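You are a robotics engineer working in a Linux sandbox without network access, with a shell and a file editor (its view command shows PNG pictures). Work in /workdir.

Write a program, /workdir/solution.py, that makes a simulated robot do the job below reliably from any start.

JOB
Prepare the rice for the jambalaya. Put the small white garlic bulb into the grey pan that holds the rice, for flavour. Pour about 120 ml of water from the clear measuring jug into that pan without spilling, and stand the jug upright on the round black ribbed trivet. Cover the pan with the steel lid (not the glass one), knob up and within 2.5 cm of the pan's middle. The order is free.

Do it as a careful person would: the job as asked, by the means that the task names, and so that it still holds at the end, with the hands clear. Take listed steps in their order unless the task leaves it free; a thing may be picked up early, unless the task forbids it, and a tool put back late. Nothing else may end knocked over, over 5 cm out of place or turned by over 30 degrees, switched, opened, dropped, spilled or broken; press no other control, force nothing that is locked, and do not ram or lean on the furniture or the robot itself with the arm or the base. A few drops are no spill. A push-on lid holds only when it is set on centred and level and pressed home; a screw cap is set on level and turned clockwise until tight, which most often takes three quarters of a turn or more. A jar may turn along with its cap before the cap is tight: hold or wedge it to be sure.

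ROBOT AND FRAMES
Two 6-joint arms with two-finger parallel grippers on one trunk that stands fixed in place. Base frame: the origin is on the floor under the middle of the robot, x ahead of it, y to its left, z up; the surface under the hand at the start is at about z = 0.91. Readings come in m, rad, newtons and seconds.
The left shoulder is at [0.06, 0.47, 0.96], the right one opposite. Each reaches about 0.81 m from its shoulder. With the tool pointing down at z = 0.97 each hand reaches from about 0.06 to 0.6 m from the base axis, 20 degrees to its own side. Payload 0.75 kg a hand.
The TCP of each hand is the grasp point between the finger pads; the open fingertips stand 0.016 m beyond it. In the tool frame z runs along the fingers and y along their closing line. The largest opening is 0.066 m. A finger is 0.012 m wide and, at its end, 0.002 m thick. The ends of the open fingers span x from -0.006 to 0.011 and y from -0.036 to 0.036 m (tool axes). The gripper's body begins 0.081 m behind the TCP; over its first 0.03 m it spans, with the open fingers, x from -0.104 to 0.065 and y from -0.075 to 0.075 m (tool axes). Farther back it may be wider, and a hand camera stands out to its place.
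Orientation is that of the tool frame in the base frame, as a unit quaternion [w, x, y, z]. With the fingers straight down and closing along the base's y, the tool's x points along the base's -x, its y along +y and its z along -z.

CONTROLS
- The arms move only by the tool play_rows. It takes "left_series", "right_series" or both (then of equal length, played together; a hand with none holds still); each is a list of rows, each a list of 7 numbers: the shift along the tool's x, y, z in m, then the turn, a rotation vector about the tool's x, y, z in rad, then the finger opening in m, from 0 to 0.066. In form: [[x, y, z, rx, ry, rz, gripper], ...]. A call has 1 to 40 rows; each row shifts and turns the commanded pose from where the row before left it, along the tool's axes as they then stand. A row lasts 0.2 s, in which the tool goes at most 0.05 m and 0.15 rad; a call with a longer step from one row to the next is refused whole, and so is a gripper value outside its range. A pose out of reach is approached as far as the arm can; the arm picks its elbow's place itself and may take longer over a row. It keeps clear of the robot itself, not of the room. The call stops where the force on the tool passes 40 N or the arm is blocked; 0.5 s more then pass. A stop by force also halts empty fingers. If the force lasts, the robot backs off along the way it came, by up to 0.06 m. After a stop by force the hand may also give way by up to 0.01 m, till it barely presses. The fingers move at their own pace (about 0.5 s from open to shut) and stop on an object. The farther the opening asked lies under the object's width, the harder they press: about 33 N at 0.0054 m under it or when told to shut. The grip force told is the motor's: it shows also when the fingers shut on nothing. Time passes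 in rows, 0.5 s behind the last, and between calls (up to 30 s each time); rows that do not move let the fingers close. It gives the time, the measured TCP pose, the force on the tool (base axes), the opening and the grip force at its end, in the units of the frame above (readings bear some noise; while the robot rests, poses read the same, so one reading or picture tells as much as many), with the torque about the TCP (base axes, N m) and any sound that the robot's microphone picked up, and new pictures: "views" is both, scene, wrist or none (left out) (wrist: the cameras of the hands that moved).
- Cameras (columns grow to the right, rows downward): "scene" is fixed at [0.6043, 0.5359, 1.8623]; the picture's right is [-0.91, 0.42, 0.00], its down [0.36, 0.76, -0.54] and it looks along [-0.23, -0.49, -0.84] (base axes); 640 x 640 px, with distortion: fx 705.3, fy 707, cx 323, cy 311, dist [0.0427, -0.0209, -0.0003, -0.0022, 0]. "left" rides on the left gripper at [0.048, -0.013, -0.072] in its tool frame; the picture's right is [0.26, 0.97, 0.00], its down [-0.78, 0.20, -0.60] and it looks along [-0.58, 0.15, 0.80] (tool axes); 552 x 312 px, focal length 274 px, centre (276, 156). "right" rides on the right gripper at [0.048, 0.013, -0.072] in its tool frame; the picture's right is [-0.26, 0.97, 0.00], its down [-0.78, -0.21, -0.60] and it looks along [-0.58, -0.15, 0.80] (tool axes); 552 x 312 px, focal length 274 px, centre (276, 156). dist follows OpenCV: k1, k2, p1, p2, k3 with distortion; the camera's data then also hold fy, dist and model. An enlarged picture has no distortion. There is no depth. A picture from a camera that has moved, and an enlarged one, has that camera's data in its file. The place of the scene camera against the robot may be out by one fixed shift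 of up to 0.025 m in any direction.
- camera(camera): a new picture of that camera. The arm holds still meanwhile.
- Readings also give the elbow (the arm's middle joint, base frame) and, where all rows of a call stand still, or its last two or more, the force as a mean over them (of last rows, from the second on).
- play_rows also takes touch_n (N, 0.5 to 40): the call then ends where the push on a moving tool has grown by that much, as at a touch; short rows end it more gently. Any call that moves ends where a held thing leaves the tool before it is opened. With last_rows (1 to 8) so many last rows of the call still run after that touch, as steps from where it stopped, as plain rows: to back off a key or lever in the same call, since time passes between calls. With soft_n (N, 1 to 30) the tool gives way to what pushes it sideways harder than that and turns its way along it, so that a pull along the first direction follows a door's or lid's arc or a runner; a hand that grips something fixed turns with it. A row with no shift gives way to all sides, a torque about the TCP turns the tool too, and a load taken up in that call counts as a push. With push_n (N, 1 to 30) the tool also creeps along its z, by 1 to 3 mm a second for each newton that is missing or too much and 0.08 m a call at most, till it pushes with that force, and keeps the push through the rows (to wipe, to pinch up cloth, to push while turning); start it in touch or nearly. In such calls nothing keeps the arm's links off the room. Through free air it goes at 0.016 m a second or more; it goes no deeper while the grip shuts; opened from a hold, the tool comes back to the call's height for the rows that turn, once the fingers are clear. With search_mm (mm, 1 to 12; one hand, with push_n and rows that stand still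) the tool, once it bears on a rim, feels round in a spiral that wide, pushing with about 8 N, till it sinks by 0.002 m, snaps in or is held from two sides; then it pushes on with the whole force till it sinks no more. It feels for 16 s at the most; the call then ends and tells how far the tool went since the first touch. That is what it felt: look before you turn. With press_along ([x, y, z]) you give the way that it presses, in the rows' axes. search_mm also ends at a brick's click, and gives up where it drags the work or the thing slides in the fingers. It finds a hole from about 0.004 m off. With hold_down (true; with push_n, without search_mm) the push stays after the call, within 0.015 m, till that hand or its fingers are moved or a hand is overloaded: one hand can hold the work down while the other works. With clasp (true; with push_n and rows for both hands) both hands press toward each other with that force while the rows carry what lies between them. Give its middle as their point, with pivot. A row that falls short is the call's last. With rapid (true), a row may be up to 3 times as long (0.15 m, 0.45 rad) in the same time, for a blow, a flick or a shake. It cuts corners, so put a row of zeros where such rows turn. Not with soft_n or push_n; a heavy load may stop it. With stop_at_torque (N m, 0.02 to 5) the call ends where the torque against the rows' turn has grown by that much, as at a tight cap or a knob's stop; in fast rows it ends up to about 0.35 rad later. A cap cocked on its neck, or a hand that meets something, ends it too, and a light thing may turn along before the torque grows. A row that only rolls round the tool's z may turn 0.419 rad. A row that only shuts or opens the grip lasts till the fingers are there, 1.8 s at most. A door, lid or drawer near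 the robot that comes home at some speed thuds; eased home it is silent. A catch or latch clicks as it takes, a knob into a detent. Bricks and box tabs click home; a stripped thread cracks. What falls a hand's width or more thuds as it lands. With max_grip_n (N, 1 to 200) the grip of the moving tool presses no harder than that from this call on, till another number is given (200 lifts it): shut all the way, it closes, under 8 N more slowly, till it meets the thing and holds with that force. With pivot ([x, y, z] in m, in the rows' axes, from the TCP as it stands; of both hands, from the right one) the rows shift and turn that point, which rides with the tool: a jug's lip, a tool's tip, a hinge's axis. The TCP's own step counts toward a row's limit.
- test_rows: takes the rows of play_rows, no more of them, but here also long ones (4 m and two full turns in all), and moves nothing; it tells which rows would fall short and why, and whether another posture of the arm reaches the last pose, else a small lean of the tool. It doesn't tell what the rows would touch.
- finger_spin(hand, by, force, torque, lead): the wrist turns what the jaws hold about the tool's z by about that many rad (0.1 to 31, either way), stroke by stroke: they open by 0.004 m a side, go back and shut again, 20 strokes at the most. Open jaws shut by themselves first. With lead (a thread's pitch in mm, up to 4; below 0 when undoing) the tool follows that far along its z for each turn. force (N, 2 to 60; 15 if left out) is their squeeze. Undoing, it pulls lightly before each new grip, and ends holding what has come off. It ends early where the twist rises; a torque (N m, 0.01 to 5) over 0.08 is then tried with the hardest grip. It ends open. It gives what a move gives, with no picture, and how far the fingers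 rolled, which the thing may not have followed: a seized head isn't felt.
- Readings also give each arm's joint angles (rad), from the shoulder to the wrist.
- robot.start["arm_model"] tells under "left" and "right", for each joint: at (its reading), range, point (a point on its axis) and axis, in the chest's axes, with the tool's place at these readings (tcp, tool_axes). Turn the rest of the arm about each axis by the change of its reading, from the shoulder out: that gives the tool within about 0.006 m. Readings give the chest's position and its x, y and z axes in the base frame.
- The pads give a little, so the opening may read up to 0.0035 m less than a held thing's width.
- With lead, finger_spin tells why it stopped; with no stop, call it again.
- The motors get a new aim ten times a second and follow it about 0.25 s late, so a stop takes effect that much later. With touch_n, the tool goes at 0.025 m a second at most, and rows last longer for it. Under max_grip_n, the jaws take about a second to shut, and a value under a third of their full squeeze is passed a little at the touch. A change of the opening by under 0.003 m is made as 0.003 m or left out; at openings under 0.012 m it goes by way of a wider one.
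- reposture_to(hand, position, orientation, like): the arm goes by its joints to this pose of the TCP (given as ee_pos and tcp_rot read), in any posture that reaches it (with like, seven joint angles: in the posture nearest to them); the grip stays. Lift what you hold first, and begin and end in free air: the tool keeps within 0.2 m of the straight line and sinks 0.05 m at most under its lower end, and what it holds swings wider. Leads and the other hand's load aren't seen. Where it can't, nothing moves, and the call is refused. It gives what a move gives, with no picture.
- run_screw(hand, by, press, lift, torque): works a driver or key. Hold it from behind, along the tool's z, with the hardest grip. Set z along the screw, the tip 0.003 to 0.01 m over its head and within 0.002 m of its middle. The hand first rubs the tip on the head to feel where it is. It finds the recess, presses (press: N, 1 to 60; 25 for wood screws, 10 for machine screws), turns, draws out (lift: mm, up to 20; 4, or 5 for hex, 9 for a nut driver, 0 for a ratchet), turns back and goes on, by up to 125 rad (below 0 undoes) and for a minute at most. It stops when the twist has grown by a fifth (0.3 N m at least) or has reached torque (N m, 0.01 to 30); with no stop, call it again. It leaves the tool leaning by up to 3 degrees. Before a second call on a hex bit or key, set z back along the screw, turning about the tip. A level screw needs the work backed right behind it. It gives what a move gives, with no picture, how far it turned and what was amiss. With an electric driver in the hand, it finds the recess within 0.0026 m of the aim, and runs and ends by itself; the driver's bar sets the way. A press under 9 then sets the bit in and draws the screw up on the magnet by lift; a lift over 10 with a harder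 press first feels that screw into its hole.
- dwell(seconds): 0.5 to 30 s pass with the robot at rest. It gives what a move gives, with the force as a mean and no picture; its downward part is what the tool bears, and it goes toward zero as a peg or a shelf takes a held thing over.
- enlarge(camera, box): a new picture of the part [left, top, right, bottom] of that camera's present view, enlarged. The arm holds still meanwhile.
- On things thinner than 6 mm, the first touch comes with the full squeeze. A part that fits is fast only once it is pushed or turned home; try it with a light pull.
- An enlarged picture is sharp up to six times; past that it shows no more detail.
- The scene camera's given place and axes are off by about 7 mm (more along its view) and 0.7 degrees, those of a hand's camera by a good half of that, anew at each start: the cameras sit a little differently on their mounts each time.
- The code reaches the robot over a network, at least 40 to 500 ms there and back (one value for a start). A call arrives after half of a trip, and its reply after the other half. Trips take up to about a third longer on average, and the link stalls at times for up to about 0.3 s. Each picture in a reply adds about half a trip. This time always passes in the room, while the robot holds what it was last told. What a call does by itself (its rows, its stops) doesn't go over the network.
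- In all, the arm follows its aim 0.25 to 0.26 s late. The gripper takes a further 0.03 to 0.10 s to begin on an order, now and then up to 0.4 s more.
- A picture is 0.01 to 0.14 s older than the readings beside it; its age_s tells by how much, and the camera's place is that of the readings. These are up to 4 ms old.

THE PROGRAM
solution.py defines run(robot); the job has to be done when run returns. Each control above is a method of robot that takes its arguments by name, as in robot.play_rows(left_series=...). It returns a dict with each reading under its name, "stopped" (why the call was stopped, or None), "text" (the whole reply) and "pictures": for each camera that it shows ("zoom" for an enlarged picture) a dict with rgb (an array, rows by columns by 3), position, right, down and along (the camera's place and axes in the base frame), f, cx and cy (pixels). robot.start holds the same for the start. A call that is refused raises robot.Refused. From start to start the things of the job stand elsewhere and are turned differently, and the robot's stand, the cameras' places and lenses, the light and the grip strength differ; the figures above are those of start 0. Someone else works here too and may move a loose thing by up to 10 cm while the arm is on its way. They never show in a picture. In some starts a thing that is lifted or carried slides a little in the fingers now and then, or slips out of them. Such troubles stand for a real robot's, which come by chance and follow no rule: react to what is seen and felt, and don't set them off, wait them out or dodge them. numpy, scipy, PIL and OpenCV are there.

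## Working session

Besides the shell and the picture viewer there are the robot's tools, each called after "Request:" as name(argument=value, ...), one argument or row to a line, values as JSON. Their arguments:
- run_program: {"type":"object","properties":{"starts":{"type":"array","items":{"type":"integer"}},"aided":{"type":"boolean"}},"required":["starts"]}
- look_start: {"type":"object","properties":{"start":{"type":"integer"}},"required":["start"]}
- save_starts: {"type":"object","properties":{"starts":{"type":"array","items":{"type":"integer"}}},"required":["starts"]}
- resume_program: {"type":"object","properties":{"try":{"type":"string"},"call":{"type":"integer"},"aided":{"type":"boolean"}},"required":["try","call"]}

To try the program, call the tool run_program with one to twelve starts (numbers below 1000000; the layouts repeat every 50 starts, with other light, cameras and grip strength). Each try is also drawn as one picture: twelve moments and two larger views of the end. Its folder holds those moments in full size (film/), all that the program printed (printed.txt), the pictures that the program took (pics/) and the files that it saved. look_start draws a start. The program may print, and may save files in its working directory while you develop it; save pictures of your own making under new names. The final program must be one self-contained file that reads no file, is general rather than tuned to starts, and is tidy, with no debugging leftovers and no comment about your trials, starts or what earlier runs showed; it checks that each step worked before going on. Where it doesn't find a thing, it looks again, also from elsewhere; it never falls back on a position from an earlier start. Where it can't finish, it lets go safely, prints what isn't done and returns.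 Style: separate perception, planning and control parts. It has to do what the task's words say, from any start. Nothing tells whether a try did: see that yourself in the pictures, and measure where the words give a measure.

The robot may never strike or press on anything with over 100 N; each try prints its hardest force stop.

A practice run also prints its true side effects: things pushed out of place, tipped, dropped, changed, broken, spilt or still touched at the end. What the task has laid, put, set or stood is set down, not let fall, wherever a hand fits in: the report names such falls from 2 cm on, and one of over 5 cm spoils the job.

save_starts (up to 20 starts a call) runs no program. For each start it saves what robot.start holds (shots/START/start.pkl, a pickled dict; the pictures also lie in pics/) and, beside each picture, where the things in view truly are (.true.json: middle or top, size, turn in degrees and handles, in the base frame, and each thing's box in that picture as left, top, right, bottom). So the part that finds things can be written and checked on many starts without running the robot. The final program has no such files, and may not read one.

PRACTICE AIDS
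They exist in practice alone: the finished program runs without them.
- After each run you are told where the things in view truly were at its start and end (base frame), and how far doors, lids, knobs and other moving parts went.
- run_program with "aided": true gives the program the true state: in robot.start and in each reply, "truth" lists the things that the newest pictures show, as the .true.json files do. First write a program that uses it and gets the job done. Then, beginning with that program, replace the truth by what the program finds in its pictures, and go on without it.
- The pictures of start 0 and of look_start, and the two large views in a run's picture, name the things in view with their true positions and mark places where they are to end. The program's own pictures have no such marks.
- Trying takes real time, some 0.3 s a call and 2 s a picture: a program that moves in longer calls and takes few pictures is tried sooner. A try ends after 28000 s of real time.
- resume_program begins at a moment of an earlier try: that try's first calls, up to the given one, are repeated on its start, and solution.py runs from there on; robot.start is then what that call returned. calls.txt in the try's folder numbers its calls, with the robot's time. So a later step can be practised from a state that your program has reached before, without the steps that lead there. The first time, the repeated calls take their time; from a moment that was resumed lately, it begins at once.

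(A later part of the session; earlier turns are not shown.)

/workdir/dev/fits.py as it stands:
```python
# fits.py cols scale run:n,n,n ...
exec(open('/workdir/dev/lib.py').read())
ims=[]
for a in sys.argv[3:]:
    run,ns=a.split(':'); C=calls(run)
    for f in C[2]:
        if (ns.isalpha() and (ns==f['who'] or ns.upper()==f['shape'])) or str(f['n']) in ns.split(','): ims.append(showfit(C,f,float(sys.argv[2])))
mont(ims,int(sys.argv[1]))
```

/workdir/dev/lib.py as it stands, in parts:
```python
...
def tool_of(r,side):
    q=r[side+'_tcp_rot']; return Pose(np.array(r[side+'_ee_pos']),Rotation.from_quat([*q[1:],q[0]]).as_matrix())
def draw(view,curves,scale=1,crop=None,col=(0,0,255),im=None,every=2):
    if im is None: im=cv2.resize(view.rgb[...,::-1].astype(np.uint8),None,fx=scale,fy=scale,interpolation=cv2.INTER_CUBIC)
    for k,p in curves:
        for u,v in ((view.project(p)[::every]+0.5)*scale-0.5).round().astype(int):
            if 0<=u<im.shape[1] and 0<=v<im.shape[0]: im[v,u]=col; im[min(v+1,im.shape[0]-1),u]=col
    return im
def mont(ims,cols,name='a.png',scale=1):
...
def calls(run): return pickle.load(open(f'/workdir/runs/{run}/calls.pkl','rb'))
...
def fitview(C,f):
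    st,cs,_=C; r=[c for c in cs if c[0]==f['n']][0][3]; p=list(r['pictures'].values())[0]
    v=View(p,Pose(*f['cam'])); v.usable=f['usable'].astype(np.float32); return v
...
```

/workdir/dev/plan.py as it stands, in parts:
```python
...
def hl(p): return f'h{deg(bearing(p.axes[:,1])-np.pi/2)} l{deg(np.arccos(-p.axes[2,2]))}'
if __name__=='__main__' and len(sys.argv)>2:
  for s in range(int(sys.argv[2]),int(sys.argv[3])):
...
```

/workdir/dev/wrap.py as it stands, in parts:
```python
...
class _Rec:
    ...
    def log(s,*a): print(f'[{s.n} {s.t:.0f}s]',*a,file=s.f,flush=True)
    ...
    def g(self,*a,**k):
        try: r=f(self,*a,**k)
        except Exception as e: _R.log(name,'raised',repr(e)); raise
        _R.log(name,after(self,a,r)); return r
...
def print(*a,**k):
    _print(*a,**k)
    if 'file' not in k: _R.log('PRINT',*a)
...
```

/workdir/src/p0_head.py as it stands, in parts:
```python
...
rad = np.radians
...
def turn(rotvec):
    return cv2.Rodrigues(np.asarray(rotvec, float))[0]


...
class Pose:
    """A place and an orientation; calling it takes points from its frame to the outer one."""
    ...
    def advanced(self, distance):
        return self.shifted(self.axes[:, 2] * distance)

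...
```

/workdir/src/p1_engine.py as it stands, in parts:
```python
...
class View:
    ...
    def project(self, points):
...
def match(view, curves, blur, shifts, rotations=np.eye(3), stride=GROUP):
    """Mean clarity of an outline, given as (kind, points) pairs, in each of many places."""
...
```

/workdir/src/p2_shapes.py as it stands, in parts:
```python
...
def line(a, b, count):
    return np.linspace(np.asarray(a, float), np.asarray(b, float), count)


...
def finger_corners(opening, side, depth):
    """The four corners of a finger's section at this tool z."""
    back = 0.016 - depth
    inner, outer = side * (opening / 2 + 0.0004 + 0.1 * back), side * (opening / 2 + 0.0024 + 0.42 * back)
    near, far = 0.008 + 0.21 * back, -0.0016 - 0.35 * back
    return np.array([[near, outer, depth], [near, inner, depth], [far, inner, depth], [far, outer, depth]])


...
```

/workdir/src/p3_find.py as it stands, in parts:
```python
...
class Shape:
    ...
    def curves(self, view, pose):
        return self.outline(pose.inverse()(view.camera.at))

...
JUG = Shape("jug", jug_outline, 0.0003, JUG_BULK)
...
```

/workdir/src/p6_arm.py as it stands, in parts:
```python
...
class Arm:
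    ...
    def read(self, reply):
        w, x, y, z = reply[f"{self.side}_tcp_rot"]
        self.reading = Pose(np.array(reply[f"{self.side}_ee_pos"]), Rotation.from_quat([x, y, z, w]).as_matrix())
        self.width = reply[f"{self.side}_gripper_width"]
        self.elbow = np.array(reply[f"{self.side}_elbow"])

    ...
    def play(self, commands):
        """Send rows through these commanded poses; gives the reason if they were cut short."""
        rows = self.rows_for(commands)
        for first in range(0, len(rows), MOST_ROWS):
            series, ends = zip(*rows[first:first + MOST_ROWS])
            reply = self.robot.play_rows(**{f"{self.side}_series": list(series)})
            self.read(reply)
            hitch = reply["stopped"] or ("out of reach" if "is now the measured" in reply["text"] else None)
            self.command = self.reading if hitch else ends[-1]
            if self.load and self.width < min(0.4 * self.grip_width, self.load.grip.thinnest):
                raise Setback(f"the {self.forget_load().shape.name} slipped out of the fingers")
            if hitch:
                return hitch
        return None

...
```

```bash
cd /workdir; cat > dev/t1.py <<'EOF'
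exec(open('/workdir/dev/lib.py').read())
C=calls('018_start8')
for n,name,kw,r,t in C[1][:8]:
    if 'left_series' in kw:
        print(n,r['text'][:1500] if n in(1,7) else '')
        s=np.array(kw['left_series']); print(np.round(s[:,:6]*1000).astype(int).tolist())
EOF
python3 dev/t1.py
```

```text
1 time_s: 1.4
left_ee_pos: [0.2827, 0.2127, 1.2295]
left_tcp_rot: [0.006, 0.001, 1.0, -0.006]
left_force: [13.1, -15.8, 18.1]
left_ft_torque: [-0.26, -0.16, 0.0]
left_gripper_width: 0.066
left_grip_force: 0.1
left_joint angles: [0.857, 0.124, 0.0, 0.808, 0.0, 2.192, 0.855]
left_elbow: [0.123, 0.3969, 1.2499]
left hand out of reach, approached as far as the arm can: row 4 (row 4: joint 5 at its end (1 is at the shoulder); short by 0.008 m and 0.0 rad)
right_ee_pos: [0.3004, -0.47, 1.1583]
right_tcp_rot: [-0.003, 0.002, 1.0, 0.0]
right_force: [1.0, -0.7, 1.2]
right_ft_torque: [-0.07, 0.02, 0.0]
right_gripper_width: 0.066
right_grip_force: 0.1
right_joint angles: [0.0, -0.335, 0.0, 1.585, 0.0, 1.901, 0.003]
right_elbow: [0.017, -0.4698, 1.263]
left joints allow a turn about the tool's z of: [3.84, -2.094]
chest position: [0.0002, 0.0, 0.96]
chest axes: [[1.0, 0.0, 0.0], [0.0, 1.0, 0.0], [0.0, 0.0, 1.0]]
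[[0, 0, 0, 0, 0, 0], [2, 3, -6, 12, -11, 0], [2, 3, -6, 12, -11, 0], [7, 11, -9, 0, 0, 0], [10, 16, -12, -1, 1, 0], [3, 5, -4, 0, 0, 0], [3, 5, -4, 0, 0, 0], [-3, -4, 6, -11, 10, 0], [-3, -4, 6, -11, 10, 0], [-3, -2, 6, 0, 0, 0], [-7, -5, 11, 0, 0, 0], [-7, -5, 11, 0, 0, 0], [-3, -2, 5, 0, 0, 0], [3, 3, -6, 11, -10, 0], [3, 3, -6, 11, -10, 0], [3, 5, -4, 0, 0, 0], [7, 11, -4, -13, 12, 0], [0, 0, -2, 6, -6, 0], [0, 0, -2, 6, -6, 0], [7, 11, -8, 0, 0, 0], [3, 5, -4, 0, 0, 0], [-5, -3, 10, -3, 3, 0], [-7, -4, 11, 0, -1, 0], [-3, -2, 5, 0, 0, 0], [-3, -2, 5, 0, 0, 0], [1, 8, 1, -1, 0, 0], [2, 15, 2, -1, 0, 0], [3, 23, 3, -2, 0, 0], [5, 31, 4, -2, 0, 0], [5, 31, 3, -4, -3, -1], [5, 31, 3, -2, -1, 0], [5, 31, 3, -3, -1, 0], [5, 31, 3, -3, 0, 0], [5, 31, 3, -3, 0, 0], [5, 31, 3, -3, 1, 0], [1, 32, 7, 5, 20, 0], [3, 24, -2, -9, -14, 0], [1, 8, 1, 0, 0, 0], [0, 0, 0, 0, 0, 0], [0, 0, 0, 0, 0, 0]]
3 
[[0, 0, 0, 0, 0, 0], [-24, -36, -9, 3, -1, 0], [-24, -36, -9, 3, -1, 0], [-24, -36, -9, 3, -1, 0], [-24, -36, -9, 3, -1, 0], [8, -42, -3, 2, 1, 0], [8, -42, -3, 2, 1, 0], [8, -42, -3, 2, 1, 0], [8, -42, -3, 2, 1, 0], [8, -42, -2, 2, 1, 0], [7, 10, -8, 0, 0, 0], [11, 15, -12, -1, 1, 0], [4, 5, -4, 0, 0, 0], [4, 5, -4, 0, 0, 0], [-3, -3, -3, 27, -27, 0], [-3, -4, -3, 27, -27, 0], [-3, -2, 6, 0, 0, 0], [-6, -4, 11, 0, -1, 0], [-6, -4, 11, 0, -1, 0], [-3, -2, 5, 0, 0, 0], [4, 4, 3, -27, 28, 0], [4, 4, 3, -27, 28, 0], [4, 5, -4, 0, 0, 0], [7, 10, -7, -1, 1, 0], [7, 10, -8, -1, 1, 0], [4, 5, -4, 0, 0, 0], [-8, -6, 2, 29, -32, 0], [-10, -8, 11, 23, -18, 3], [-3, -1, 5, 0, 0, 0], [-3, -1, 5, 0, 0, 0], [1, 8, 1, -1, 0, 0], [3, 15, 2, -3, 0, 0], [4, 23, 2, -4, -1, 0], [6, 31, 3, -6, -2, 0], [6, 31, 3, -7, -3, 0], [6, 31, 3, -8, -2, 0], [6, 31, 3, -10, -2, 0], [6, 31, 3, -11, -1, 0], [6, 31, 4,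 -12, 1, 0], [6, 31, 4, -12, 3, 0]]
4 
[[7, 31, 3, -13, 0, 0], [5, 24, 3, -13, 8, -2], [3, 7, 5, 5, 12, 0], [0, 0, 0, 0, 0, 0], [0, 0, 0, 0, 0, 0]]
7 time_s: 11.1
left_ee_pos: [0.101, 0.3632, 1.2142]
left_tcp_rot: [-0.02, 0.003, 1.0, -0.017]
left_force: [-4.1, 5.3, -16.2]
left_ft_torque: [-0.39, -0.08, -0.02]
left_gripper_width: 0.066
left_grip_force: 0.1
left_joint angles: [1.115, -0.637, 0.0, 1.576, 0.063, 2.19, 1.147]
left_elbow: [0.0029, 0.5869, 1.237]
left hand out of reach, approached as far as the arm can: row 15 (row 15: joint 5 at its end (1 is at the shoulder); short by 0.003 m and 0.017 rad)
right_ee_pos: [0.2279, -0.5793, 1.1832]
right_tcp_rot: [0.007, 0.002, 1.0, -0.001]
right_force: [2.0, -0.7, -3.7]
right_ft_torque: [-0.13, -0.13, -0.07]
right_gripper_width: 0.066
right_grip_force: 0.0
right_joint angles: [-0.583, -0.442, 0.0, 1.578, 0.007, 1.993, -0.579]
right_elbow: [-0.0018, -0.429, 1.2571]
left joints allow a turn about the tool's z of: [4.189, -1.92]
chest position: [0.0002, 0.0, 0.96]
chest axes: [[1.0, 0.0, 0.0], [0.0, 1.0, 0.0], [0.0, 0.0, 1.0]]
[[0, 0, 0, 0, 0, 0], [8, -4, 4, 17, 24, 0], [14, -3, 6, 17, 24, 0], [20, -2, 7, 19, 22, 0], [19, -1, 6, 23, 19, 1], [16, 4, 4, 9, 0, 1], [15, 8, 3, 4, -6, 1], [16, 10, 2, 4, -8, 1], [17, 13, 1, 3, -8, 1], [18, 16, 0, 2, -9, 1], [20, 18, 0, 1, -8, 1], [8, 13, -2, -3, -3, 0], [1, 6, -8, -30, 0, 0], [-6, 3, -8, -30, 1, 0], [-6, 3, -8, -30, -1, 0]]
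```

```bash
cd /workdir; python3 dev/fits.py 3 0.7 018_start8:18,29 018_start0:89,96,101,107 2>&1 | tail -3; grep -n "" runs/018_start0/log.txt | sed -n 75,150p | cut -c1-220
```

```text
75:[106 283s] settle right left [-1, 1, -1] 0.4deg q2 [-25, 17] offset [-13, 1, 3] twist [ 7.7  1.1 -3.5]
76:[107 283s] drift jug sup 0.77/0.59/1.00 shift [-1, -4, -5] turn [-0.2  0.6 -0.8] tilt 0.7 true [-13, 2, -5] t0 y0
77:[108 286s] settle right left [0, 1, 1] 0.3deg q2 [-25, 12] offset [-13, 1, 3] twist [ 7.7  1.1 -3.5]
78:[109 288s] settle right left [0, 1, 0] 0.3deg q2 [-25, 15] offset [-13, 1, 3] twist [ 7.7  1.1 -3.5]
79:[110 288s] drift jug sup 0.19/0.15/1.00 REJECTED shift [3, -1, 2] turn [-0.1 -0.  -1.3] tilt 0.1 true [-21, 8, 2] t0 y-11
80:[112 293s] PRINT Trying again, because the jug is not where it was.
81:[113 293s] confirm jug sup 0.80/0.70/1.00 shift [10, -5, -4] turn [-0.7 -0.  11. ] tilt 0.7 true [-12, 2, -4] t0 y1
82:[113 293s] water 401.0 keeps at 56.00
83:[115 298s] register sup 0.59/0.53 tcp [6, -6, 0] turn [-4.9 -0.9  0.3]
84:[115 298s] plan the jug 0.92 [ 0.3481 -0.4199  1.0067] heading -26 lean 69
85:[116 304s] settle right left [0, 1, 1] 0.4deg q2 [-14, 19] offset [-11, -3, 2] twist [ 4.9  0.8 -0.8]
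86:[117 304s] drift jug sup 0.86/0.70/1.00 shift [-1, -3, -4] turn [-0.3 -0.1 -0. ] tilt 0.3 true [-12, 2, -4] t0 y1
87:[118 307s] settle right left [0, 0, 1] 0.5deg q2 [-14, 24] offset [-11, -3, 2] twist [ 4.9  0.8 -0.8]
88:[119 307s] drift jug sup 0.88/0.71/1.00 shift [-1, -3, -4] turn [-0.3 -0.1  0. ] tilt 0.3 true [-12, 2, -4] t0 y1
89:[120 310s] settle right left [0, 2, 1] 0.3deg q2 [-14, 23] offset [-11, -3, 2] twist [ 4.9  0.8 -0.8]
90:[121 312s] settle right left [-1, -1, -1] 0.3deg q2 [-14, 20] offset [-11, -3, 2] twist [ 4.9  0.8 -0.8]
91:[122 312s] drift jug sup 0.18/0.13/1.00 REJECTED shift [-1, -1, -1] turn [0.1 0.1 0.1] tilt 0.2 true [-29, 4, -1] t0 y-8
92:[124 316s] PRINT Stopping, because the jug is not where it was. Not done: pour the water and stand the jug on the trivet, cover the pan.
```

View /workdir/pics/a.png

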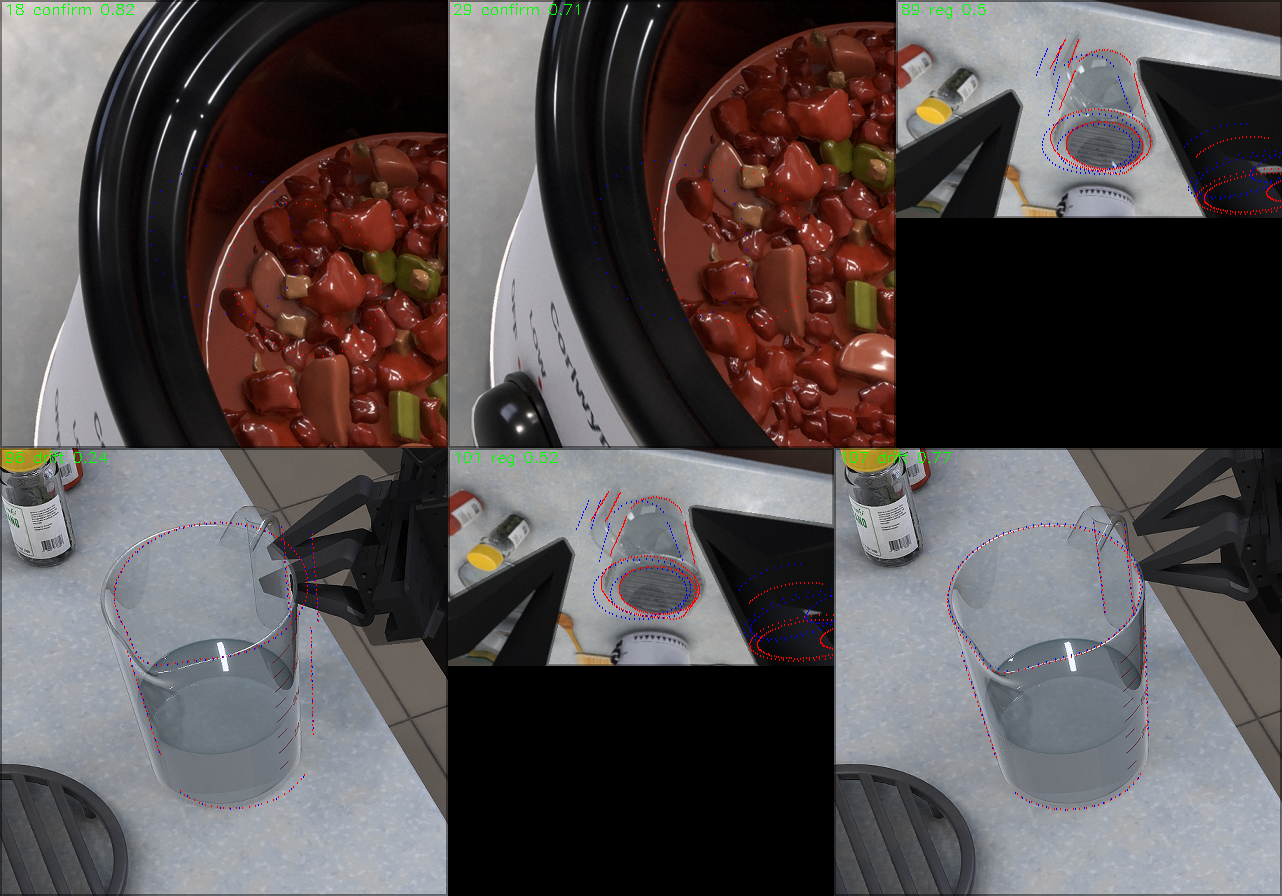

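```bash
cd /workdir; cat src/p1_engine.py | sed -n 1,206p; sed -n '/^def finger_corners/,$p' src/p2_shapes.py
```

```text
# ======================================================================================
# Perception: pictures and outline fitting
# ======================================================================================

GROUP = 4  # neighbouring outline points that are judged together


class View:
    """One picture, with the camera that took it."""

    def __init__(self, picture, camera=None):
        self.rgb = picture["rgb"].astype(np.float32)
        self.height, self.width = self.rgb.shape[:2]
        self.camera = camera or self.reported_camera(picture)
        self.focal = np.array([picture["f"], picture.get("fy", picture["f"])])
        self.centre = np.array([picture["cx"], picture["cy"]]) - 0.5
        self.distortion = picture.get("dist")
        self.usable = np.zeros((self.height, self.width), np.float32)
        self.usable[3:-3, 3:-3] = 1
        grey = self.rgb.mean(axis=2)
        red, green, blue = np.moveaxis(self.rgb, 2, 0)
        self.layers = {"light": np.log(grey + 25),
                       "teal": (0.75 * green + 0.25 * blue - red) / (grey + 40),
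                       "warm": (red - blue) / (grey + 40)}
        self.slopes = {}

    @staticmethod
    def reported_camera(picture):
        axes = np.column_stack([picture["right"], picture["down"], picture["along"]])
        return Pose(np.array(picture["position"], float), Rotation.from_matrix(axes).as_matrix())

    def project(self, points):
        local = (points - self.camera.at) @ self.camera.axes
        flat = local[..., :2] / np.maximum(local[..., 2:], 1e-3)
        if self.distortion is not None:
            k1, k2, p1, p2, k3 = self.distortion
            x, y = np.moveaxis(np.clip(flat, -1.2, 1.2), -1, 0)
            r2 = x * x + y * y
            gain = r2 * (k1 + r2 * (k2 + r2 * k3))
            flat = flat + np.stack([x * gain + 2 * p1 * x * y + p2 * (r2 + 2 * x * x),
                                    y * gain + 2 * p2 * x * y + p1 * (r2 + 2 * y * y)], axis=-1)
        return flat * self.focal + self.centre

    def place_of(self, pixel, height):
        """Where the ray through a pixel passes a height."""
        ray = self.camera.axes @ [*((pixel - self.centre) / self.focal), 1.0]
        return self.camera.at + ray * (height - self.camera.at[2]) / min(ray[2], -1e-3)

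    def pixels_per_metre(self, point):
        return self.focal[0] / max((point - self.camera.at) @ self.camera.axes[:, 2], 0.02)

    @staticmethod
    def sample(image, pixels):
        rows = pixels.reshape(-1, pixels.shape[-2], 2).astype(np.float32)
        parts = [cv2.remap(image, rows[i:i + 30000], None, cv2.INTER_LINEAR) for i in range(0, len(rows), 30000)]
        return np.concatenate(parts).reshape(pixels.shape[:-1] + image.shape[2:])

    def shows(self, pixels):
        return self.sample(self.usable, pixels) > 0.99

    def frames(self, points, margin):
        """Which points lie in the picture or within a margin around it."""
        pixels, size = self.project(points), np.array([self.width, self.height])
        return (np.abs(pixels - size / 2) < size / 2 + margin).all(axis=-1)

    def hide(self, points):
        """Ignore the part of the picture that a convex body covers."""
        ahead = points[(points - self.camera.at) @ self.camera.axes[:, 2] > 0.01]
        if len(ahead) > 2:
            hull = cv2.convexHull(np.clip(self.project(ahead), -5000, 5000).round().astype(np.int32))
            cv2.fillConvexPoly(self.usable, hull, 0)
            cv2.polylines(self.usable, [hull], True, 0, 7)

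    def slope(self, layer, blur, pixels, normals):
        """First and second derivative of a layer across an outline, in units of the blur."""
        if (layer, blur) not in self.slopes:
            smooth = cv2.GaussianBlur(self.layers[layer], (0, 0), blur)
            dy, dx = np.gradient(smooth)
            xx = cv2.Sobel(smooth, -1, 2, 0, ksize=1)
            yy = cv2.Sobel(smooth, -1, 0, 2, ksize=1)
            self.slopes[layer, blur] = (np.dstack([dx, dy]) * (2.5 * blur),
                                        np.dstack([xx, np.gradient(dx, axis=0), yy]) * (2.5 * blur ** 2))
        first, second = (self.sample(image, pixels) for image in self.slopes[layer, blur])
        nx, ny = normals[..., 0], normals[..., 1]
        return (first[..., 0] * nx + first[..., 1] * ny,
                second[..., 0] * nx * nx + 2 * second[..., 1] * nx * ny + second[..., 2] * ny * ny)

    def contrast(self, kind, blur, pixels, normals, pool=lambda values: values):
        """How well the picture shows an edge of this kind; 1 is just distinct."""
        step, bend = map(pool, self.slope("light", blur, pixels, normals))
        if kind == "dark inside":
            return np.maximum(step, 0) / 0.2
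        if kind == "step":
            return np.abs(step) / 0.06
        if kind == "glint":
            return np.maximum(-bend, 0) / 0.03
        if kind == "glass":
            return np.hypot(step, bend) / 0.03
        if kind == "water":
            fading = -pool(self.slope("teal", blur, pixels, normals)[0])
            return np.maximum(fading / 0.02 + np.minimum(np.abs(step), 0.15) / 0.15, 0)
        fading = -pool(self.slope("warm", blur, pixels, normals)[0])
        return np.maximum(fading / 0.03 + np.minimum(np.abs(step), 0.3) / 0.2, 0)


def clarity(contrast):
    return contrast ** 2 / (1 + contrast ** 2)


def outward(pixels):
    """Normals of a pictured curve; they point out of a circle that runs anticlockwise seen from above."""
    tangent = np.gradient(pixels, axis=-2)
    tangent /= np.linalg.norm(tangent, axis=-1, keepdims=True) + 1e-9
    return np.stack([-tangent[..., 1], tangent[..., 0]], axis=-1)


def match(view, curves, blur, shifts, rotations=np.eye(3), stride=GROUP):
    """Mean clarity of an outline, given as (kind, points) pairs, in each of many places."""
    total, shown, count = 0, 0, 0
    for kind, points in curves:
        pixels = view.project(points[::stride] @ np.swapaxes(rotations, -1, -2) + shifts[:, None])
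        visible = view.shows(pixels)
        total = total + (clarity(view.contrast(kind, blur, pixels, outward(pixels))) * visible).sum(axis=1)
        shown = shown + visible.sum(axis=1)
        count += pixels.shape[1]
    return total / np.maximum(shown, 0.6 * count)


def peaks(places, scores, apart, count):
    """The best places that lie apart from each other."""
    scores, found = scores.copy(), []
    for _ in range(min(count, len(scores))):
        best = np.argmax(scores)
        if scores[best] > 0:
            found.append(places[best])
        scores[np.linalg.norm(places - places[best], axis=1) < apart] = 0
    return found


def nearest_edges(view, kind, pixels, normals, reach, blur):
    """For each group of outline points: how far across it the best edge lies, and its clarity."""
    across = np.arange(-np.ceil(2 * reach + 1), np.ceil(2 * reach + 1) + 0.1, 0.5 * blur)
    probes = pixels[:, None] + normals[:, None] * across[:, None]

    def pool(values):
        return values.reshape(-1, GROUP, len(across)).mean(axis=1)

    contrast = view.contrast(kind, blur, probes, normals[:, None], pool)
    visible = pool(view.shows(probes)) == 1
    left, middle, right = contrast[:, :-2], contrast[:, 1:-1], contrast[:, 2:]
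    summit = (middle > left) & (middle >= right) & visible[:, 1:-1]
    merit = summit * middle / (2 + middle) * np.exp(-0.5 * (across[1:-1] / reach) ** 2)
    chosen = np.arange(len(merit)), merit.argmax(axis=1)
    left, middle, right = left[chosen], middle[chosen], right[chosen]
    fine = np.clip(0.5 * (right - left) / np.maximum(2 * middle - left - right, 1e-9), -0.5, 0.5)
    in_sight = visible[:, len(across) // 2]
    return across[1:-1][chosen[1]] + fine * 0.5 * blur, clarity(middle) * summit[chosen] * in_sight, in_sight


@dataclass
class Sighting:
    pose: Pose
    support: float  # the share of the visible outline that lies on clear edges
    shown: float  # the share of the outline that is in the picture
    snugness: float  # like the support, but counting only edges that lie right on the outline

    @property
    def merit(self):
        return self.support * min(1.0, self.shown / 0.6)

    def beats(self, least):
        """Whether the support is enough; the less is shown, the more it takes."""
        return self.shown > 0.15 and self.support > least + 0.3 * max(0.6 - self.shown, 0)


def fit_outline(view, curves, pose, spread, reach, slack=1.0, pivot=None):
    """Shift and turn a rigid outline, given in its own frame, until it lies on edges of the picture.

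    spread tells how far it is expected from pose (three shifts, three turns), reach how many
    pixels off it may begin, and slack how many it may stay off for want of a perfect model.
    """
    points = np.concatenate([curve for _, curve in curves])
    ends = np.cumsum([len(curve) for _, curve in curves])[:-1]
    pivot = pose(points.mean(axis=0)) if pivot is None else pivot
    spread, offset = np.asarray(spread, float), np.zeros(6)

    def placed(offset):
        return pose.turned(turn(offset[3:] * spread[3:]), pivot).shifted(offset[:3] * spread[:3])

    for width in [*np.geomspace(max(reach, 1.5 * slack), 1.5 * slack, 6), 1.5 * slack]:
        pixels = view.project(placed(offset)(points))
        parts = np.split(pixels, ends)
        normals = [outward(part) for part in parts]
        edges = [nearest_edges(view, kind, part, normal, width, 2.0 if width > 4 else 1.0)
                 for (kind, _), part, normal in zip(curves, parts, normals)]
        gaps, weights, seen = (np.concatenate(part) for part in zip(*edges))
        moves = np.stack([view.project(placed(offset + 0.01 * axis)(points)) - pixels for axis in np.eye(6)])
        jacobian = (moves * np.concatenate(normals)).sum(axis=2).reshape(6, -1, GROUP).mean(axis=2).T / 0.01
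        step, noise = np.zeros(6), 0.6 * width
        for _ in range(5):
            trust = weights / (1 + ((gaps - jacobian @ step) / noise) ** 2) ** 2 / noise ** 2
            information = jacobian.T @ (jacobian * trust[:, None]) + np.eye(6)
            step = np.linalg.solve(information, jacobian.T @ (trust * gaps) - offset)
        offset += step
    shares, misfit = weights / max(seen.sum(), 1), np.abs(gaps) / slack
    return Sighting(placed(offset), shares @ (misfit < 1.5), seen.mean(), shares @ np.exp(-misfit ** 2))
def finger_corners(opening, side, depth):
    """The four corners of a finger's section at this tool z."""
    back = 0.016 - depth
    inner, outer = side * (opening / 2 + 0.0004 + 0.1 * back), side * (opening / 2 + 0.0024 + 0.42 * back)
    near, far = 0.008 + 0.21 * back, -0.0016 - 0.35 * back
    return np.array([[near, outer, depth], [near, inner, depth], [far, inner, depth], [far, outer, depth]])


def finger_outline(opening):
    curves = []
    for side in (1, -1):
        tip, root = finger_corners(opening, side, 0.016), finger_corners(opening, side, -0.008)
        for a, b, count in [(root[0], tip[0], 48), (tip[1], tip[2], 16), (tip[2], root[2], 32)]:
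            curves.append(("dark inside", line(a, b, count + 4)[2:-2][::side]))
    return curves


def hand_blocks(opening):
    """The convex parts of a hand in the tool frame, each as the four corners of two opposite faces."""
    def bar(section, half_width):
        return np.array([[[x, y, z] for x, z in section] for y in (-half_width, half_width)])

    def box(low, high, front, back, half_width):
        return bar([(low, front), (high, front), (high, back), (low, back)], half_width)

    blocks = [box(-0.022, 0.022, -0.081, -0.113, 0.075), box(0.03, 0.065, -0.075, -0.111, 0.03),
              box(-0.033, 0.033, -0.113, -0.23, 0.033), box(-0.072, -0.033, -0.115, -0.145, 0.015),
              bar([(-0.062, -0.112), (-0.102, -0.094), (-0.113, -0.118), (-0.072, -0.137)], 0.022)]
    for side in (1, -1):
        tip, knuckle = finger_corners(opening, side, 0.016), finger_corners(opening, side, -0.035)
        root = knuckle + [[0, 0, -0.046], [0, 0, -0.046], [-0.004, 0, -0.046], [-0.004, 0, -0.046]]
        blocks += [np.array([tip, knuckle]), np.array([knuckle, root])]
    return blocks
```

```bash
cd /workdir; cat > dev/fing.py <<'EOF'
exec(open('/workdir/dev/lib.py').read())
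import re,os
def cases(run):
    C=calls(run); L=open(f'/workdir/runs/{run}/log.txt').read().split('\n'); out=[]; st=None; stage=0
    for l in L:
        m=re.match(r'\[(\d+) \d+s\] settle right .*offset \[(.*?)\] twist \[(.*?)\]',l)
        if m: st=(np.array(eval('['+m[2]+']'))/1000,turn(rad(np.array(m[3].split(),float))))
        if 'plan the jug' in l: stage=0
        m=re.match(r'\[(\d+) \d+s\] drift jug',l)
        if m and st:
            n=int(m[1]); f=[f for f in C[2] if f['n']==n and f['who']=='drift'][0]
            r=[c[3] for c in C[1] if c[0]<n and 'right_ee_pos' in c[3] and c[1]=='play_rows'][-1]
            T=tool_of(r,'right'); T=Pose(T.at+st[0],T.axes@st[1]); stage+=1
            out.append((run,n,stage,C,f,T,r['right_gripper_width']))
    return out
if __name__=='__main__':
    ims=[]
    for run in sys.argv[3:]:
        for run,n,stage,C,f,T,w in cases(run):
            if stage not in eval(sys.argv[2]): continue
            v=fitview(C,f); cs=[]
            for sd in(1,-1):
                a,b=finger_corners(w,sd,0.016),finger_corners(w,sd,-0.035)
                cs+=[('',T(line(p,q,30))) for p,q in [*zip(a,b),*zip(a,np.roll(a,1,0))]]
            im=draw(v,cs,1,every=1); g=Pose(*f['guess']); draw(v,[(k,g(p)) for k,p in JUG.curves(v,g)],im=im,col=(255,0,0),every=3)
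            c=np.clip(v.project(T.advanced(-0.01).at),130,510).astype(int); im=im[c[1]-130:c[1]+130,c[0]-130:c[0]+130].copy()
            cv2.putText(im,f'{run[4:]}:{n}',(3,12),0,0.45,(0,255,0),1); ims.append(im)
    mont(ims,int(sys.argv[1]))
EOF
python3 dev/fing.py 6 "(2,3)" 018_start0 018_start10 018_start11 018_start21 018_start30 018_start27
```

```text
(no output)
```

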